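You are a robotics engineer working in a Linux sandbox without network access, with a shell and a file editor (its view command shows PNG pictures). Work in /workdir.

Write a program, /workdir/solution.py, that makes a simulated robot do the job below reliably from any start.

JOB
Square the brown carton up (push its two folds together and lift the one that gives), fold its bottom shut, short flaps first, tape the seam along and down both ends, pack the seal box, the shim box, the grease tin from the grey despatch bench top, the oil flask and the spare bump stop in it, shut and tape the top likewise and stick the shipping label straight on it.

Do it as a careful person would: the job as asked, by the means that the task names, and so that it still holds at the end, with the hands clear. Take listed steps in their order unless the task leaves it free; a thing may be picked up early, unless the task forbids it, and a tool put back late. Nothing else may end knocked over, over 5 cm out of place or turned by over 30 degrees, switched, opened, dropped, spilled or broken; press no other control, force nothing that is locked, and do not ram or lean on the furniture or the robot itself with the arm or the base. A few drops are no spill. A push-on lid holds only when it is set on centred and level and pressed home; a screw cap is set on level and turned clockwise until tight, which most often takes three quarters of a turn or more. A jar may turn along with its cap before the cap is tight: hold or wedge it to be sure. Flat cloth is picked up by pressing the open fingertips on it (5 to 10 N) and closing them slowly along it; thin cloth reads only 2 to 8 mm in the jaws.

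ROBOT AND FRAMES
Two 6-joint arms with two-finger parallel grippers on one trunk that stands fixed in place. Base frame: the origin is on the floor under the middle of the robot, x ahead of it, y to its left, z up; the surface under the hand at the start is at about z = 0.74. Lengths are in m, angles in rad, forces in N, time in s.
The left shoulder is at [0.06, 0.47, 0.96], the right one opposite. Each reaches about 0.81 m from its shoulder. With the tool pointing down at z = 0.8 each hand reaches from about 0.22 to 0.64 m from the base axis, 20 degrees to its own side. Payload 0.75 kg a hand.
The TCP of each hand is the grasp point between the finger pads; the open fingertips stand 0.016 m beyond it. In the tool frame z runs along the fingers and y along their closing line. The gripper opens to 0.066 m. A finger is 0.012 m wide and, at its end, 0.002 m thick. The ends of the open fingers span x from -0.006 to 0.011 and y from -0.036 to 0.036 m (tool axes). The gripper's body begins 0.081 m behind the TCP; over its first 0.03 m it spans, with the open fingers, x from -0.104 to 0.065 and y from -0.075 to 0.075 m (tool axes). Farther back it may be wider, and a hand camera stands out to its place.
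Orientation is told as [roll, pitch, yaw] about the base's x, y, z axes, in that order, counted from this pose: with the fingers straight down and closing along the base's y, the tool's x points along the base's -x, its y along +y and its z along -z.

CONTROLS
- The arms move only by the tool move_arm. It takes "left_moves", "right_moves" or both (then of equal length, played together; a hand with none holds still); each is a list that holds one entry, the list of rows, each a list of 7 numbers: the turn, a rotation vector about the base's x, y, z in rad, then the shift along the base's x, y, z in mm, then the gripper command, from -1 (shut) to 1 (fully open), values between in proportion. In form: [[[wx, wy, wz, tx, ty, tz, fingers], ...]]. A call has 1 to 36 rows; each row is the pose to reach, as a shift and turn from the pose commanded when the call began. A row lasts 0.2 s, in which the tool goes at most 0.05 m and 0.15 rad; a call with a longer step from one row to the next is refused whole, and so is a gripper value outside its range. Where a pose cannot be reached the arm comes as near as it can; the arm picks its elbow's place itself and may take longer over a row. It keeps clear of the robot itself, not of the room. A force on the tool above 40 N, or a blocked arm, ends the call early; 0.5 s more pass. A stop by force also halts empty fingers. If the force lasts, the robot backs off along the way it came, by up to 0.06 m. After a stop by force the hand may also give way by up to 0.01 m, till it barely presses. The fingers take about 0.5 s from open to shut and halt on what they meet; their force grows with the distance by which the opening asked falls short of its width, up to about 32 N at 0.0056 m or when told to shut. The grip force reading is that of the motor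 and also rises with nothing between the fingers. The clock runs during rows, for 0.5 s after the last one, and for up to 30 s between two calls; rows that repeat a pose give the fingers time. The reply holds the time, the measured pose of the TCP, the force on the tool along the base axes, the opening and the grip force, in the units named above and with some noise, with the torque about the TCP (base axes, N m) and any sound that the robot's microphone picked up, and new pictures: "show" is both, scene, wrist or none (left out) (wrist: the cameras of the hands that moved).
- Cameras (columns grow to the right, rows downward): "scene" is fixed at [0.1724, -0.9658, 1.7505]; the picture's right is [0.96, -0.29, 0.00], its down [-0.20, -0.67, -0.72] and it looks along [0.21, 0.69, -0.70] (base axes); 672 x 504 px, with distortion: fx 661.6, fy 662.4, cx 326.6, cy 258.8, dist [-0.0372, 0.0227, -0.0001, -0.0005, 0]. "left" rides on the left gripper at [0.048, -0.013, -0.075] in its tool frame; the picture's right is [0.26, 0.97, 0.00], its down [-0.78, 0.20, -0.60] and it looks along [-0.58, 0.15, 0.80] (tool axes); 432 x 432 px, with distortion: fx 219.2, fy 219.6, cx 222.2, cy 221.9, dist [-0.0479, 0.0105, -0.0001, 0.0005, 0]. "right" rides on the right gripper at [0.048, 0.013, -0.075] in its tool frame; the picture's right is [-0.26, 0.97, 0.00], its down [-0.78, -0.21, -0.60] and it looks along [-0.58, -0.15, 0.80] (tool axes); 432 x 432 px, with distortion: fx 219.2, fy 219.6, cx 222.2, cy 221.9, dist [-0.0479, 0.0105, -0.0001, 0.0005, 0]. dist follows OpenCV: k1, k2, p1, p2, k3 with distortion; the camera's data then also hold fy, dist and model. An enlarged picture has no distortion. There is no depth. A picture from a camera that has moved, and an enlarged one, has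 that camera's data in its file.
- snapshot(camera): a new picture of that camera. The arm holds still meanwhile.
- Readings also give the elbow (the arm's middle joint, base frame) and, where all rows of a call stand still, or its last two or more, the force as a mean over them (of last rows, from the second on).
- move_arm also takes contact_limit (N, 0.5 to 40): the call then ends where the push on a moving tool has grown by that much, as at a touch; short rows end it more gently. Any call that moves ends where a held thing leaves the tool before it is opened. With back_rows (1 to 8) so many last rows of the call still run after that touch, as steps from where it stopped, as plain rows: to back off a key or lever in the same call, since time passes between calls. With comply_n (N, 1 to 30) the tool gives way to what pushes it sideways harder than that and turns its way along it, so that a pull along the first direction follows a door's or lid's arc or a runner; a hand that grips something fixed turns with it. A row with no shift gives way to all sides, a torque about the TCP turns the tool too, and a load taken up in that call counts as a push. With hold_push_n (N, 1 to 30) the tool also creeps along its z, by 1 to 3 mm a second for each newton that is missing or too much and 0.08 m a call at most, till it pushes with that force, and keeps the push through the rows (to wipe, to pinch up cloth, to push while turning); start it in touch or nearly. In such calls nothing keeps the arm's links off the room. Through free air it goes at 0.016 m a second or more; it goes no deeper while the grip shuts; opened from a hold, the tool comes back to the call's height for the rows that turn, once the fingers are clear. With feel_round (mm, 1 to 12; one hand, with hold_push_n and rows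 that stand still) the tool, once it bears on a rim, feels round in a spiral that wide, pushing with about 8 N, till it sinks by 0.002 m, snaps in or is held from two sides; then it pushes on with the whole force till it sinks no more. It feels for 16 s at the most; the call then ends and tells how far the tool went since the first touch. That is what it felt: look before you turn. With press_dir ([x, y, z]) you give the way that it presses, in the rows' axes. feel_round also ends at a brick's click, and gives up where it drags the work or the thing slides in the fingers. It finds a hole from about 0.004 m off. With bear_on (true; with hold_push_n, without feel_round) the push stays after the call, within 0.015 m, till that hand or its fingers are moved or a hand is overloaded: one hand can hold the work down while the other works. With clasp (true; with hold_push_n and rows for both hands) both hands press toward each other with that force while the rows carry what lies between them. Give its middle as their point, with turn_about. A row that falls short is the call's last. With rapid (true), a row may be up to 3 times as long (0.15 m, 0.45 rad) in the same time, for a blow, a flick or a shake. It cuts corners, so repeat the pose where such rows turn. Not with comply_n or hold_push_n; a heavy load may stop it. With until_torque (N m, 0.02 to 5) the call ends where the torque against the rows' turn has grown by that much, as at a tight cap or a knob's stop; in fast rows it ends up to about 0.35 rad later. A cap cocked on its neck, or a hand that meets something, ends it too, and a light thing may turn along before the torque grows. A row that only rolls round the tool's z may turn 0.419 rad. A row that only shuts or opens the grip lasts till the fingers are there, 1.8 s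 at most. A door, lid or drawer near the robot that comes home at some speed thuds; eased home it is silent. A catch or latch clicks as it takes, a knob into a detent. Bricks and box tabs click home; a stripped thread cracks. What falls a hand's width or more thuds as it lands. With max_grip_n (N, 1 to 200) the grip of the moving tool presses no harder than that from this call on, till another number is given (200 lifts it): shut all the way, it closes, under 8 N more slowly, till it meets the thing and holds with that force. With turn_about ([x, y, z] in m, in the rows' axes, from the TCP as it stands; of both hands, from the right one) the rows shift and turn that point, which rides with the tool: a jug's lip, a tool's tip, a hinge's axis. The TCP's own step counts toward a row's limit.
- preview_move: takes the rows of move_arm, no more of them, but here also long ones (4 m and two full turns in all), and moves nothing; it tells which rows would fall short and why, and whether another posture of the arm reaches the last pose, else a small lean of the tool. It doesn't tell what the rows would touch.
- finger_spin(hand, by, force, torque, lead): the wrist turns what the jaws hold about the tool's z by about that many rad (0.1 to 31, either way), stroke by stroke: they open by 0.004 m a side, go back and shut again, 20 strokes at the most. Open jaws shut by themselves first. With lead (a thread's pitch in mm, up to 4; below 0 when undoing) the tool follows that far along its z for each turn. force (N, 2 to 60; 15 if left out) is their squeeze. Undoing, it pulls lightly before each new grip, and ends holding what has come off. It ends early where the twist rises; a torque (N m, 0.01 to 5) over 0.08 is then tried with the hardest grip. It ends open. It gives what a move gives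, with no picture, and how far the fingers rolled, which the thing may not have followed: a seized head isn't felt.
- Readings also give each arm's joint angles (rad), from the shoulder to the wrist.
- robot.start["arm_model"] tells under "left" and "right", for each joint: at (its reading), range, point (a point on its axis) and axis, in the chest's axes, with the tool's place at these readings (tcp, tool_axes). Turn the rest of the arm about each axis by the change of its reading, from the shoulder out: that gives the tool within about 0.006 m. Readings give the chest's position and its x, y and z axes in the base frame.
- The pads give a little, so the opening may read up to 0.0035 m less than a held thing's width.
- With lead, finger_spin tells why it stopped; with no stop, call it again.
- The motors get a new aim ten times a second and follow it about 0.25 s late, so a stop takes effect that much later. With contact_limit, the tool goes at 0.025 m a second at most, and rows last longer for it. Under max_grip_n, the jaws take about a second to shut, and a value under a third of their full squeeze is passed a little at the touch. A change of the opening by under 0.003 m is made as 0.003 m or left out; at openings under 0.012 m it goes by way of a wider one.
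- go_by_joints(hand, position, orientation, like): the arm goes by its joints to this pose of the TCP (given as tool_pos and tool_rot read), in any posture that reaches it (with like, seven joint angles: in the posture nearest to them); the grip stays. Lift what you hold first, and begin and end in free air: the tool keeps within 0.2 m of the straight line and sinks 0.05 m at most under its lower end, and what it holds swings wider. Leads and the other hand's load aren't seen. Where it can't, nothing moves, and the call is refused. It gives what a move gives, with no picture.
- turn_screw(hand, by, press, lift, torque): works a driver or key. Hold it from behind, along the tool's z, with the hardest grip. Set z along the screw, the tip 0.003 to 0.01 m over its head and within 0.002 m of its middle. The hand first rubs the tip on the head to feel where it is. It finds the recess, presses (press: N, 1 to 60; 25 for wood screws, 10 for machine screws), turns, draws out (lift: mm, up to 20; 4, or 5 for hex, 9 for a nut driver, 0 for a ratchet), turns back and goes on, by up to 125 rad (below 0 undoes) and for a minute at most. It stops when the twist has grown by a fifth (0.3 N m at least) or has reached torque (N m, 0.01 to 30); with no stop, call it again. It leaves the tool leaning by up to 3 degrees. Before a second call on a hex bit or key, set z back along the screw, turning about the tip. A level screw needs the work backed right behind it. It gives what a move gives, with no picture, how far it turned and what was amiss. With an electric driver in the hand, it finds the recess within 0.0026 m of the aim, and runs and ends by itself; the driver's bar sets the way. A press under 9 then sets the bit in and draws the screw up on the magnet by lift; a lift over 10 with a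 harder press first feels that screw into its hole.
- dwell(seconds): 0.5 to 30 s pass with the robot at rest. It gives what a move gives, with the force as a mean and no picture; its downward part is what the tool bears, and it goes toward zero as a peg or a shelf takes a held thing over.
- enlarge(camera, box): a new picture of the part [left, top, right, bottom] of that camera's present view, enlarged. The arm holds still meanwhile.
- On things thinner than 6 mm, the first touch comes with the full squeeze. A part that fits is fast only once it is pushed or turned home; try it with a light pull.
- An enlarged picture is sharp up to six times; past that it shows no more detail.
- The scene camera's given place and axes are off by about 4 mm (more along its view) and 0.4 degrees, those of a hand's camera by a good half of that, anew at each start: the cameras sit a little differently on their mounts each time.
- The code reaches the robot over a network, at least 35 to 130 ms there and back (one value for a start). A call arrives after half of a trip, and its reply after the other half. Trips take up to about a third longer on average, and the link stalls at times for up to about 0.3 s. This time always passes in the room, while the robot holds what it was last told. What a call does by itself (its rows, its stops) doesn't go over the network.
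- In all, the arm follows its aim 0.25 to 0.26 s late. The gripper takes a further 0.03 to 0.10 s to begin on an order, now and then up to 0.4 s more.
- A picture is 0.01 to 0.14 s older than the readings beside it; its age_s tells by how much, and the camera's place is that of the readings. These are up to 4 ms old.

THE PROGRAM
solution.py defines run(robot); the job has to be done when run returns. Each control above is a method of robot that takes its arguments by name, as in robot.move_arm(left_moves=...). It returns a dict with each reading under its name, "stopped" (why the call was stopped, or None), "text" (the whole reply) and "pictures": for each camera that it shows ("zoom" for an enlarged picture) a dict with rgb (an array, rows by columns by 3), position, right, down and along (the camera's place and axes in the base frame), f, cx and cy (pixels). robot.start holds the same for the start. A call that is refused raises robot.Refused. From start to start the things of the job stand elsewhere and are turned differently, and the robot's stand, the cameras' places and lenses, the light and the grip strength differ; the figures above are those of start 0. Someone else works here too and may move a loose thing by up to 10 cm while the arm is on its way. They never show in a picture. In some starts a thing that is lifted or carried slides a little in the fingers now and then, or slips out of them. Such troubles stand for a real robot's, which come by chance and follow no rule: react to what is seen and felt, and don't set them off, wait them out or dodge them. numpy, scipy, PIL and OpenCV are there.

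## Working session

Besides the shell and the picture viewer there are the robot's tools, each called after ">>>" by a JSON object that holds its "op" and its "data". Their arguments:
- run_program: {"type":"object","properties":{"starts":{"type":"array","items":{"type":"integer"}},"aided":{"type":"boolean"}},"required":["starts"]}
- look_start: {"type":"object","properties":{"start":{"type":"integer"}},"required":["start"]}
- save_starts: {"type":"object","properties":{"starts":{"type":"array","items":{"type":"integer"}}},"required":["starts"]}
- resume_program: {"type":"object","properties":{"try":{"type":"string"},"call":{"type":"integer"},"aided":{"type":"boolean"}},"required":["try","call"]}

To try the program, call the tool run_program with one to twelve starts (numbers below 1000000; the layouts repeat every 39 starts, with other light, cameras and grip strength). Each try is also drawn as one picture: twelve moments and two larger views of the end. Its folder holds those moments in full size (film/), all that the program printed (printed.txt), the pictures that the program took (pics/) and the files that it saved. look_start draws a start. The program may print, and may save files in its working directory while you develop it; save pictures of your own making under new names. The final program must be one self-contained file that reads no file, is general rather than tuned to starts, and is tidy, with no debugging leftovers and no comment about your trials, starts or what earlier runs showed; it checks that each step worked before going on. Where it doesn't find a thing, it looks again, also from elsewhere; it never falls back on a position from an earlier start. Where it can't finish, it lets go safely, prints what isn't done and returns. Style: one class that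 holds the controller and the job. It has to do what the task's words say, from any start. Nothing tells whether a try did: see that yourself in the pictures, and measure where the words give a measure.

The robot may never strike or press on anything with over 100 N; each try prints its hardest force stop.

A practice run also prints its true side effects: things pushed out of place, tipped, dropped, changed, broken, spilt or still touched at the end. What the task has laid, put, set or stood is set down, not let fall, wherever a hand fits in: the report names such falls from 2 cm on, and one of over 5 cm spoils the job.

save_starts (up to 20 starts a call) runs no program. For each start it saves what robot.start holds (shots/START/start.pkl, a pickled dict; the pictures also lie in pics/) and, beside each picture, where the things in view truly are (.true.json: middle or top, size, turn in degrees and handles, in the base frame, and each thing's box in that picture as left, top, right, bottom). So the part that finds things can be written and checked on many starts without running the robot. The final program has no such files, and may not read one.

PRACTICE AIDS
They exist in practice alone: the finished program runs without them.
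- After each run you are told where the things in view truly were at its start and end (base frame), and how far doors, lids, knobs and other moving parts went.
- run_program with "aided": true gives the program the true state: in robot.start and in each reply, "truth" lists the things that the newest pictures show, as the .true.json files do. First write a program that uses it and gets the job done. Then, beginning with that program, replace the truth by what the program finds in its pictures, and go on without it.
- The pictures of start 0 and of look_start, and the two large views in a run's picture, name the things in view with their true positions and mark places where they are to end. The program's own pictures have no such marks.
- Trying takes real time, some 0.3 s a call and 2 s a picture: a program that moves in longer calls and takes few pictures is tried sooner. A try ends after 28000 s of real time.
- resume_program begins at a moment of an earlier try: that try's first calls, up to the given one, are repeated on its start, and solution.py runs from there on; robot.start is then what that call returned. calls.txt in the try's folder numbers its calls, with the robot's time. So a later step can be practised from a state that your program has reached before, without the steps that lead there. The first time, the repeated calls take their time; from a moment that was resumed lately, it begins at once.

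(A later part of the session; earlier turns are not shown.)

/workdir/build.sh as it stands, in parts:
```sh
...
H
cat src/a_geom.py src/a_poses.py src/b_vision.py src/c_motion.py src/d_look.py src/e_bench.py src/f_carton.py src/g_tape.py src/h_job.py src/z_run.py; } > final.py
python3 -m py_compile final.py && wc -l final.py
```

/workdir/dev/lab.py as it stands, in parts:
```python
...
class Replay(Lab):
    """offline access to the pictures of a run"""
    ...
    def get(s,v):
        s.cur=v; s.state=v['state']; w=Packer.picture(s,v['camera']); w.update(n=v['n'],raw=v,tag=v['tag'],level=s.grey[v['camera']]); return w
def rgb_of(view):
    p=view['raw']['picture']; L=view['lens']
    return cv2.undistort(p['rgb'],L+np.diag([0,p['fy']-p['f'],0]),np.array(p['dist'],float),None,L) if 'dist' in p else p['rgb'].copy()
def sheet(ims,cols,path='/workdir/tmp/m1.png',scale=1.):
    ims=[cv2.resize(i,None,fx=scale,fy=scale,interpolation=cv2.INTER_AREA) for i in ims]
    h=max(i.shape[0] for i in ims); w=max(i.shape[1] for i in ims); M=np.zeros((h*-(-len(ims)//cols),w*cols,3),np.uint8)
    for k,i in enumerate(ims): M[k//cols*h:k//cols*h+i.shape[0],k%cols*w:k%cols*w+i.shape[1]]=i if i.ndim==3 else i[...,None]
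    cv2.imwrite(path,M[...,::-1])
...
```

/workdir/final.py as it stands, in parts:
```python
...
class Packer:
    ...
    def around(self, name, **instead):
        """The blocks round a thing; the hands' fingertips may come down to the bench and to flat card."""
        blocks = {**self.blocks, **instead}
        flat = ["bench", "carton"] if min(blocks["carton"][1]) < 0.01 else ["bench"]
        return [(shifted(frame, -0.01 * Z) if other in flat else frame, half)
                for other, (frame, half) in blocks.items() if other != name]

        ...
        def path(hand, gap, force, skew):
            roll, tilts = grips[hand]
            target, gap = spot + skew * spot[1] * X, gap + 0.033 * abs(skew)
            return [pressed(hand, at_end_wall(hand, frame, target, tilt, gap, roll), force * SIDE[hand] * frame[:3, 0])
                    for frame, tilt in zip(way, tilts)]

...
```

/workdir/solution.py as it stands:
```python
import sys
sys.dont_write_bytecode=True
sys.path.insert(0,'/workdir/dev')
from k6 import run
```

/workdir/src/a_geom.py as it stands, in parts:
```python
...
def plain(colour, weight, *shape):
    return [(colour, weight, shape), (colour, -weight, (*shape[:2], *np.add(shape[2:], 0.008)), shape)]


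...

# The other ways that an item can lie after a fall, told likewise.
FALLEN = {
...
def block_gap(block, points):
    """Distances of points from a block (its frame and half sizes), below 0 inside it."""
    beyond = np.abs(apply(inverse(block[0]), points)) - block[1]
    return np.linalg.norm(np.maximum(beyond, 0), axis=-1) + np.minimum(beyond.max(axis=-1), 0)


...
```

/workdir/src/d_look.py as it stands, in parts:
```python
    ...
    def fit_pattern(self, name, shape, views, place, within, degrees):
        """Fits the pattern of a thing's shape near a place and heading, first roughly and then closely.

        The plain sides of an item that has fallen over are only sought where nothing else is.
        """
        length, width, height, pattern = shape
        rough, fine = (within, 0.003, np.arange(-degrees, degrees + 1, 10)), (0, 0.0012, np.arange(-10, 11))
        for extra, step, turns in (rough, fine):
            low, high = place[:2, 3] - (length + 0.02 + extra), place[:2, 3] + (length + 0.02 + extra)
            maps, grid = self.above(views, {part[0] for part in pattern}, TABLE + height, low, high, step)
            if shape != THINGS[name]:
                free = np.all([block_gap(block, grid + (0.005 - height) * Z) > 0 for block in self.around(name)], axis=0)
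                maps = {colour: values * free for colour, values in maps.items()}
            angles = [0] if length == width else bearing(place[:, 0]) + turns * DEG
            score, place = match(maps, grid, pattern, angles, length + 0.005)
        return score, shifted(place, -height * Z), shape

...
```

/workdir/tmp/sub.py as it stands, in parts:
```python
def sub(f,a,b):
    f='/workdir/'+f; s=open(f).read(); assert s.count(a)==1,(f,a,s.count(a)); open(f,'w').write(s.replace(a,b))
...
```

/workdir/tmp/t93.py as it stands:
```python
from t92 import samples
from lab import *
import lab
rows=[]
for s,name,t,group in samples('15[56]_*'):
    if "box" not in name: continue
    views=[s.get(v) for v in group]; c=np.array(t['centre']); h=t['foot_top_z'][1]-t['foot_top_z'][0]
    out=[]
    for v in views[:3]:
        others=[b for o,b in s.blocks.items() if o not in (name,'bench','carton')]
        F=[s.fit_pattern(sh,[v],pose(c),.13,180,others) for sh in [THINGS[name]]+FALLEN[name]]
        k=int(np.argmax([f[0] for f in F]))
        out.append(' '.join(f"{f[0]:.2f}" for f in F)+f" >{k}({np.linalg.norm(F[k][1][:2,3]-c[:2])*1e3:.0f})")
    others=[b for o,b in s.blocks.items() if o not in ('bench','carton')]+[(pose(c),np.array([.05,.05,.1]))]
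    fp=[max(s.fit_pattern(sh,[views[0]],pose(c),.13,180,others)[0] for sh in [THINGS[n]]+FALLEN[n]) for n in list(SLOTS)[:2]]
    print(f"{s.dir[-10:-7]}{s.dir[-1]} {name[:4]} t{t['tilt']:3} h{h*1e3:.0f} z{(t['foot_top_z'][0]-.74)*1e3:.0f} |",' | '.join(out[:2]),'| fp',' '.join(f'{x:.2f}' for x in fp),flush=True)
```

```bash
cd /workdir; for r in runs/157_*; do echo == $r; grep -h -E ">>|RECOVER|TROUBLE|skip|Trace|Error" $r/log.txt | cut -c1-190; done
```

```text
== runs/157_start1
[84 132] >> seal box dropped [0.509, 0.184, 0.777] tilt 90 z [ 0. 75.] shape 0 err [-51. 106.]
[94 148] >> seal box before draw [0.509, 0.184, 0.777] tilt 90 z [ 0. 75.] shape 4 err [-2. -4.]
[105 166] >> seal box traced [0.53, 0.176, 0.756] tilt 180 z [ 0. 32.] shape 2 err [-2. -3.]
[127 193] >> seal box OK [0.523, 0.18, 0.777] tilt 90 z [ 0. 75.] shape 2 err [  9. -14.]
[149 226] >> shim box dropped [0.498, 0.096, 0.751] tilt 0 z [ 0. 22.] shape 0 err [-76.   6.]
[159 245] >> shim box traced [0.498, 0.096, 0.751] tilt 0 z [ 0. 22.] shape 0 err [-2. -3.]
[178 268] RECOVER row 5 (left hand): the held thing left the tool ['attempt', 'park', 'take_item', 'move', 'play']
[185 278] >> shim box traced [0.496, 0.098, 0.751] tilt 0 z [ 0. 22.] shape 0 err [-0. -4.]
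[227 332] >> shim box OK [0.403, 0.363, 0.751] tilt 0 z [ 0. 22.] shape 0 err [-3. -2.]
[247 361] >> grease tin dropped [0.305, 0.163, 0.753] tilt 180 z [ 0. 26.] shape 0 err [29. 47.]
[257 378] >> grease tin traced [0.305, 0.163, 0.753] tilt 180 z [ 0. 26.] shape 1 err [-1. -2.]
[278 403] >> grease tin OK [0.308, 0.161, 0.753] tilt 180 z [ 0. 26.] shape 1 err [1. 0.]
[300 435] >> oil flask dropped [0.46, 0.191, 0.762] tilt 90 z [ 0. 44.] shape 0 err [-20.   2.]
[310 450] >> oil flask before draw [0.46, 0.191, 0.762] tilt 90 z [ 0. 44.] shape 2 err [-3. -2.]
[324 469] >> oil flask traced [0.456, 0.199, 0.755] tilt 180 z [ 0. 30.] shape 1 err [-3. -3.]
[345 496] >> oil flask OK [0.46, 0.196, 0.755] tilt 180 z [ 0. 30.] shape 1 err [-8. -4.]
[368 525] >> spare bump stop dropped [0.515, 0.087, 0.879] tilt 84 z [110. 168.] shape 0 err [ 28. -24.]
[378 537] >> spare bump stop traced [0.515, 0.087, 0.879] tilt 84 z [110. 168.] shape 0 err [ 4. 29.]
[423 592] >> spare bump stop OK [0.515, 0.087, 0.879] tilt 84 z [110. 168.] shape 0 err [-206.  277.]
== runs/157_start2
[86 131] >> seal box dropped [0.336, 0.03, 0.775] tilt 153 z [ 0. 70.] shape 0 err [-73. -53.]
[93 142] >> seal box traced [0.336, 0.03, 0.775] tilt 153 z [ 0. 70.] shape 2 err [-4.  4.]
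[142 200] RECOVER the seal box is not where it was seen ['attempt', 'park', 'take_item', 'pick']
[148 207] >> seal box traced [0.336, 0.03, 0.775] tilt 153 z [ 0. 70.] shape 2 err [-5.  5.]
[190 256] RECOVER the seal box is not where it was seen ['attempt', 'park', 'take_item', 'pick']
[196 263] >> seal box traced [0.336, 0.03, 0.775] tilt 153 z [ 0. 70.] shape 2 err [-4.  5.]
[237 310] RECOVER the seal box is not where it was seen ['attempt', 'park', 'take_item', 'pick']
[237 310] >> TROUBLE seal box the seal box is not where it was seen ['attempt', 'park', 'take_item', 'pick']
[242 317] skip shim box
[258 338] >> TROUBLE grease tin a move was stopped (stopped in row 5 (left hand): the held thing left the tool; the commanded pose is now the measured one) ['take_item', 'move', 'play']
[282 370] >> oil flask dropped [0.491, 0.161, 0.762] tilt 90 z [ 0. 44.] shape 0 err [-43.  39.]
[292 384] >> oil flask before draw [0.491, 0.161, 0.762] tilt 90 z [ 0. 44.] shape 2 err [0. 3.]
[306 403] >> oil flask traced [0.485, 0.167, 0.755] tilt 180 z [ 0. 30.] shape 1 err [0. 3.]
[326 430] >> oil flask OK [0.483, 0.169, 0.755] tilt 180 z [ 0. 30.] shape 1 err [-2.  0.]
[347 461] >> spare bump stop dropped [0.339, 0.163, 0.76] tilt 0 z [ 0. 40.] shape 0 err [-37.  38.]
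[357 477] >> spare bump stop traced [0.339, 0.163, 0.76] tilt 0 z [ 0. 40.] shape 0 err [0. 4.]
[377 503] >> spare bump stop OK [0.337, 0.165, 0.76] tilt 0 z [ 0. 40.] shape 0 err [3. 6.]
== runs/157_start3
[83 125] >> seal box dropped [0.387, 0.137, 0.77] tilt 24 z [ 0. 60.] shape 0 err [-48.  38.]
[93 138] >> seal box traced [0.387, 0.137, 0.77] tilt 24 z [ 0. 60.] shape 0 err [-4. -4.]
[135 191] >> seal box OK [0.457, 0.305, 0.756] tilt 0 z [ 0. 32.] shape 0 err [-3. -2.]
[156 221] >> shim box dropped [0.423, 0.079, 0.76] tilt 90 z [ 0. 40.] shape 0 err [-25. -56.]
[163 233] >> shim box before draw [0.423, 0.079, 0.76] tilt 90 z [ 0. 40.] shape 1 err [-2. -1.]
[177 252] >> shim box traced [0.426, 0.076, 0.76] tilt 90 z [ 0. 40.] shape 2 err [-17.   9.]
[222 313] >> shim box OK [0.561, 0.3, 0.751] tilt 180 z [ 0. 22.] shape 2 err [ 1. -1.]
[243 343] >> grease tin dropped [0.333, 0.107, 0.753] tilt 0 z [ 0. 26.] shape 0 err [150. -43.]
[253 357] >> grease tin traced [0.333, 0.107, 0.753] tilt 0 z [ 0. 26.] shape 0 err [-2. -1.]
[275 386] >> grease tin OK [0.331, 0.107, 0.753] tilt 0 z [ 0. 26.] shape 0 err [-4.  7.]
[297 419] >> oil flask dropped [0.359, 0.042, 0.755] tilt 180 z [ 0. 30.] shape 0 err [110. 119.]
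[307 436] >> oil flask traced [0.359, 0.042, 0.755] tilt 180 z [ 0. 30.] shape 1 err [-1.  1.]
[345 486] RECOVER row 5 (left hand): the held thing left the tool ['attempt', 'take_item', 'move', 'play']
[352 495] >> oil flask traced [0.517, 0.197, 0.755] tilt 180 z [ 0. 30.] shape 1 err [-4.  0.]
[368 515] RECOVER row 5 (left hand): the held thing left the tool ['attempt', 'take_item', 'move', 'play']
[375 523] >> oil flask traced [0.515, 0.197, 0.755] tilt 180 z [ 0. 30.] shape 1 err [-4. -1.]
[396 548] >> oil flask OK [0.513, 0.196, 0.755] tilt 180 z [ 0. 30.] shape 1 err [-5. -2.]
[417 581] >> spare bump stop dropped [0.577, 0.14, 0.762] tilt 90 z [-8. 52.] shape 0 err [  -3. -204.]
[427 593] >> spare bump stop traced [0.577, 0.14, 0.762] tilt 90 z [-8. 52.] shape 1 err [-5.  0.]
[461 631] >> spare bump stop OK [0.572, 0.138, 0.761] tilt 90 z [-6. 48.] shape 1 err [-6.  1.]
== runs/157_start6
[86 140] >> seal box dropped [0.288, 0.165, 0.777] tilt 90 z [ 0. 75.] shape 0 err [-54. -20.]
[93 151] >> seal box before draw [0.288, 0.165, 0.777] tilt 90 z [ 0. 75.] shape 4 err [-2. -3.]
[104 167] >> seal box traced [0.306, 0.186, 0.756] tilt 180 z [ 0. 32.] shape 2 err [-2. -3.]
[124 194] >> seal box OK [0.307, 0.185, 0.756] tilt 180 z [ 0. 32.] shape 2 err [-5. -5.]
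[147 231] >> shim box dropped [0.388, 0.026, 0.87] tilt 68 z [ 95. 165.] shape 0 err [-34. -40.]
[157 249] >> shim box traced [0.388, 0.026, 0.87] tilt 68 z [ 95. 165.] shape 2 err [-64. -54.]
[164 255] >> shim box before draw [0.388, 0.026, 0.87] tilt 68 z [ 95. 165.] shape 2 err [-64. -54.]
[216 328] >> shim box OK [0.268, 0.305, 0.751] tilt 180 z [ 0. 22.] shape 2 err [ 2. -4.]
[238 357] >> grease tin dropped [0.313, 0.021, 0.882] tilt 74 z [104. 180.] shape 0 err [-46. -43.]
[248 370] >> grease tin traced [0.313, 0.021, 0.882] tilt 74 z [104. 180.] shape 1 err [13. 66.]
[294 427] >> grease tin OK [0.525, 0.304, 0.756] tilt 180 z [ 3. 29.] shape 1 err [-3. -7.]
[316 460] >> oil flask dropped [0.417, 0.252, 0.755] tilt 0 z [ 0. 30.] shape 0 err [-4. -6.]
[326 475] >> oil flask traced [0.417, 0.252, 0.755] tilt 0 z [ 0. 30.] shape 0 err [ 46. -85.]
[347 504] >> oil flask OK [0.417, 0.252, 0.755] tilt 0 z [ 0. 30.] shape 0 err [ 48. -81.]
[368 536] >> spare bump stop dropped [0.335, 0.131, 0.762] tilt 90 z [-4. 48.] shape 0 err [39.  4.]
[381 555] >> spare bump stop traced [0.335, 0.131, 0.762] tilt 90 z [-4. 48.] shape 1 err [-12.  -6.]
[390 566] RECOVER no grasp ['attempt', 'take_item', 'pick']
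[396 573] >> spare bump stop traced [0.335, 0.131, 0.762] tilt 90 z [-4. 48.] shape 1 err [-5. -1.]
[421 606] RECOVER the spare bump stop was not gripped properly ['attempt', 'take_item']
[429 614] >> spare bump stop traced [0.335, 0.131, 0.762] tilt 90 z [-4. 48.] shape 1 err [ 6. -9.]
[450 641] RECOVER the spare bump stop was not gripped properly ['attempt', 'take_item']
[450 641] >> TROUBLE spare bump stop the spare bump stop was not gripped properly ['attempt', 'take_item']
== runs/157_start8
[86 144] >> seal box dropped [0.381, 0.205, 0.756] tilt 0 z [ 0. 32.] shape 0 err [-98.  -8.]
[96 158] >> seal box traced [0.381, 0.205, 0.756] tilt 0 z [ 0. 32.] shape 0 err [-0.  3.]
[116 185] >> seal box OK [0.379, 0.207, 0.756] tilt 0 z [ 0. 32.] shape 0 err [-2.  4.]
[137 218] >> TROUBLE shim box the left arm cannot reach [0.28 0.11 0.99] ['move', 'solve']
[160 258] >> grease tin dropped [1.363, 1.71, 0.013] tilt 0 z [-740. -714.] shape 0 err [ -959. -1426.]
[190 302] RECOVER the grease tin was not found ['attempt', 'recover', 'trace', 'spot']
[219 341] RECOVER the grease tin was not found ['attempt', 'recover', 'trace', 'spot']
[248 380] RECOVER the grease tin was not found ['attempt', 'recover', 'trace', 'spot']
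[248 380] >> TROUBLE grease tin the grease tin was not found ['attempt', 'recover', 'trace', 'spot']
[272 421] >> oil flask dropped [0.29, 0.073, 0.755] tilt 180 z [ 0. 30.] shape 0 err [87. 16.]
[283 440] >> oil flask traced [0.29, 0.073, 0.755] tilt 180 z [ 0. 30.] shape 1 err [-1.  0.]
[323 495] >> oil flask OK [0.498, 0.295, 0.755] tilt 180 z [ 0. 30.] shape 1 err [-8.  5.]
[345 529] >> spare bump stop dropped [0.495, -0.135, 0.762] tilt 90 z [-6. 50.] shape 0 err [ -8. 132.]
[356 550] >> spare bump stop traced [0.495, -0.135, 0.762] tilt 90 z [-6. 50.] shape 1 err [1. 4.]
[385 586] RECOVER the spare bump stop was not gripped properly ['attempt', 'park', 'take_item']
[394 599] >> spare bump stop traced [0.495, -0.135, 0.762] tilt 90 z [-6. 50.] shape 1 err [0. 3.]
[440 667] RECOVER the spare bump stop was not gripped properly ['attempt', 'park', 'take_item']
[446 677] >> spare bump stop traced [0.231, 0.075, 0.761] tilt 90 z [-6. 48.] shape 1 err [1. 3.]
[464 702] RECOVER the spare bump stop was not gripped properly ['attempt', 'park', 'take_item']
[464 702] >> TROUBLE spare bump stop the spare bump stop was not gripped properly ['attempt', 'park', 'take_item']
```

```bash
cd /workdir && cp final.py solution.py; grep -A1 -h "not gripped" runs/157_start[68]/log.txt | cut -c1-170 | grep -v RECOVER; cd tmp; cat > t94.py <<'EOF'
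import sys; sys.path.insert(0,'/workdir/dev')
from lab import *
ims=[]
for run,lo,hi in (('157_start1',105,127),('157_start6',396,421),('157_start8',356,385)):
    s=Replay(run); V=[v for v in s.saved if lo<v['n']<=hi and v['camera']!='scene'][-5:]
    for v in V:
        w=s.get(v); im=rgb_of(w); cv2.putText(im,f"{run[-1]} {v['n']} o{v['state'][v['camera']+'_opening']:.4f}",(4,24),0,.8,(255,255,0),2); ims.append(im)
    ims+= [np.zeros_like(im)]*(5-len(V))
sheet(ims,5,scale=.65)
EOF
python3 t94.py
```

```text
[421 606] L [0.331 0.149 0.779] e[ 2. -5.  4.] F[ 0 -2  7] o0.0101 R [ 0.26  -0.483  1.211] e[ 0. -3.  1.] F[-1  0 -2] o0.0659
--
[450 641] L [0.336 0.154 0.773] e[ 3.  0. -1.] F[-2  2  2] o0.0101 R [ 0.26  -0.483  1.211] e[ 0. -3.  1.] F[ 0  0 -1] o0.0659
[450 641] >> TROUBLE spare bump stop the spare bump stop was not gripped properly ['attempt', 'take_item']
[453 648] CK dropped 453
--
[385 586] L [0.26  0.24  1.061] e[-0.  0.  1.] F[ 1 -2  0] o0.0661 R [ 0.451 -0.116  0.771] e[ 0.  1. -2.] F[0 2 0] o0.0101
--
[440 667] L [0.235 0.073 0.775] e[ 0. -0. -0.] F[1 0 2] o0.0493 R [ 0.257 -0.48   1.059] e[-3.  0. -1.] F[ 3 -1  1] o0.0513
--
[464 702] L [0.238 0.075 0.773] e[ 1.  2. -2.] F[-2  4  2] o0.0496 R [ 0.26  -0.48   1.059] e[-0. -0. -1.] F[3 0 2] o0.0513
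[464 702] >> TROUBLE spare bump stop the spare bump stop was not gripped properly ['attempt', 'park', 'take_item']
[468 714] CK dropped 468
```

View /workdir/tmp/m1.png

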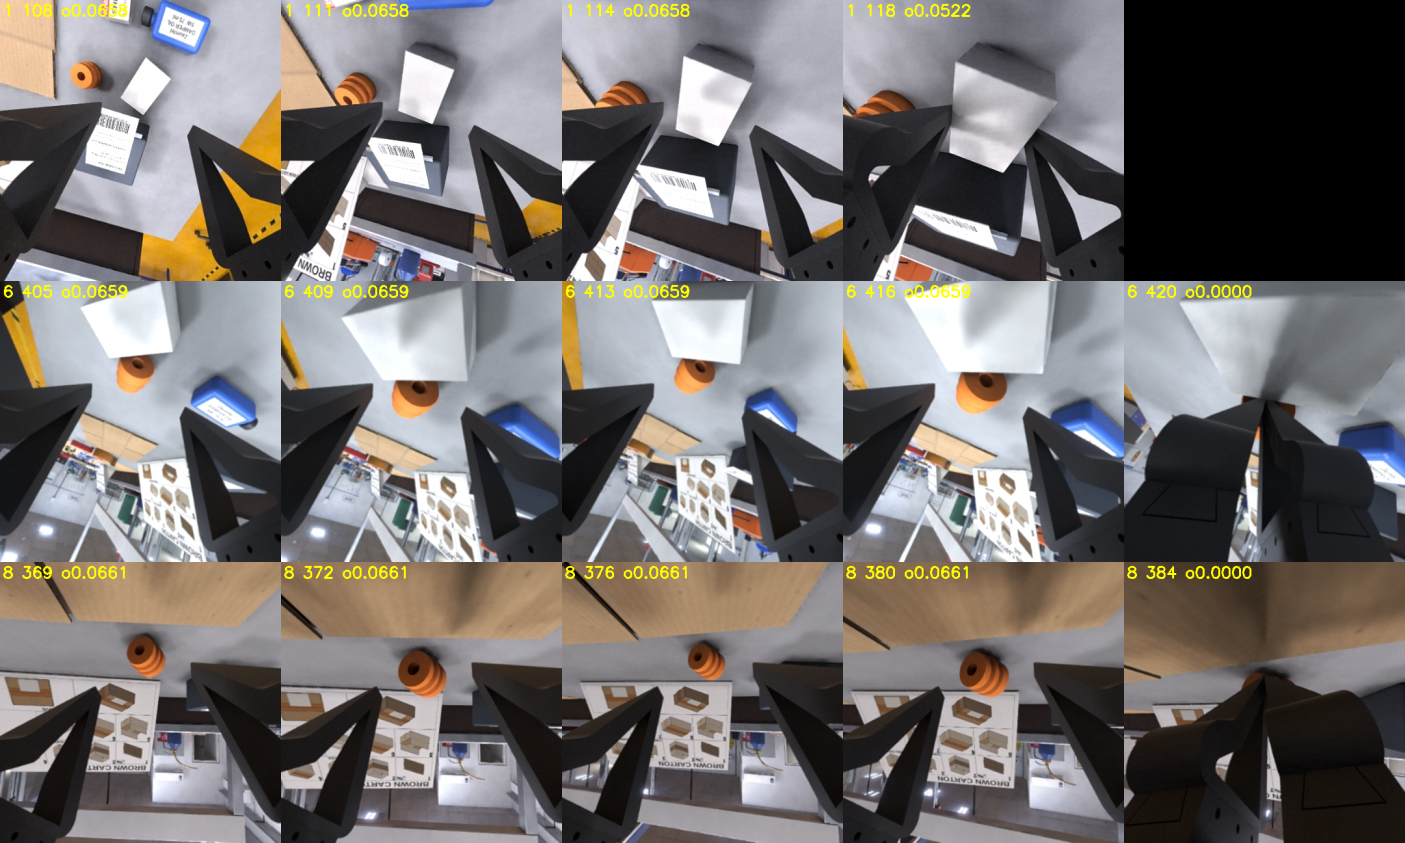

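```bash
cd /workdir; cmp final.py solution.py && echo same; grep -n "lying\|spare bump stop\": \[" src/a_geom.py | head
```

```text
same
133:    "spare bump stop": [(0.021, 0.02, 0.042, plain("orange", 1.1, 0, 0, 0.02, 0.019))],
364:def lying(fold, corner):
```

```bash
cd /workdir && python3 - <<'EOF'
import sys; sys.path.insert(0,'tmp')
from sub import *
sub('src/a_geom.py','''[(0.021, 0.02, 0.042, plain("orange", 1.1, 0, 0, 0.02, 0.019))]''','''[(0.022, 0.022, 0.026, plain("orange", 1.1, 0, 0, 0.023))]''')
sub('src/a_geom.py','''# The other ways that an item can lie after a fall, told likewise.''','''# The other ways that an item can lie after a fall, told likewise; the bump stop on its side as far up as its axis.''')
sub('src/d_look.py','''                free = np.all([block_gap(block, grid + (0.005 - height) * Z) > 0 for block in self.around(name)], axis=0)
                maps = {colour: values * free for colour, values in maps.items()}''','''                gaps = np.min([block_gap(block, grid + (0.005 - height) * Z) for block in self.around(name)], axis=0)
                maps = {colour: values * (gaps > 0) for colour, values in maps.items()}''')
EOF
./build.sh; awk 'length>120' final.py; cp final.py solution.py; cd tmp && sed -i 's/if "box" not in name: continue/if "bump" not in name: continue/; s/s.fit_pattern(sh,\[v\],pose(c),.13,180,others)/s.fit_pattern(name,sh,[v],pose(c),.13,180)/; s/^    fp=.*/    fp=[]/' t93.py && python3 t93.py
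```

```text
2343 final.py
1550 spar t 90 h63 z-1 | 0.55 0.76 >1(9) | 0.53 0.69 >1(4) | fp 
1550 spar t 90 h55 z-5 | 0.65 0.89 >1(7) | 0.60 0.84 >1(8) | fp 
1550 spar t 90 h54 z-5 | 0.65 0.89 >1(10) | 0.55 0.75 >1(7) | fp 
1558 spar t 11 h49 z-1 | 1.32 0.86 >0(7) | fp 
1558 spar t 90 h54 z-5 | 0.65 0.89 >1(4) | fp 
1561 spar t 90 h46 z-1 | 0.63 0.89 >1(4) | fp 
1562 spar t180 h40 z0 | 1.55 1.02 >0(4) | 1.39 0.83 >0(3) | fp 
```

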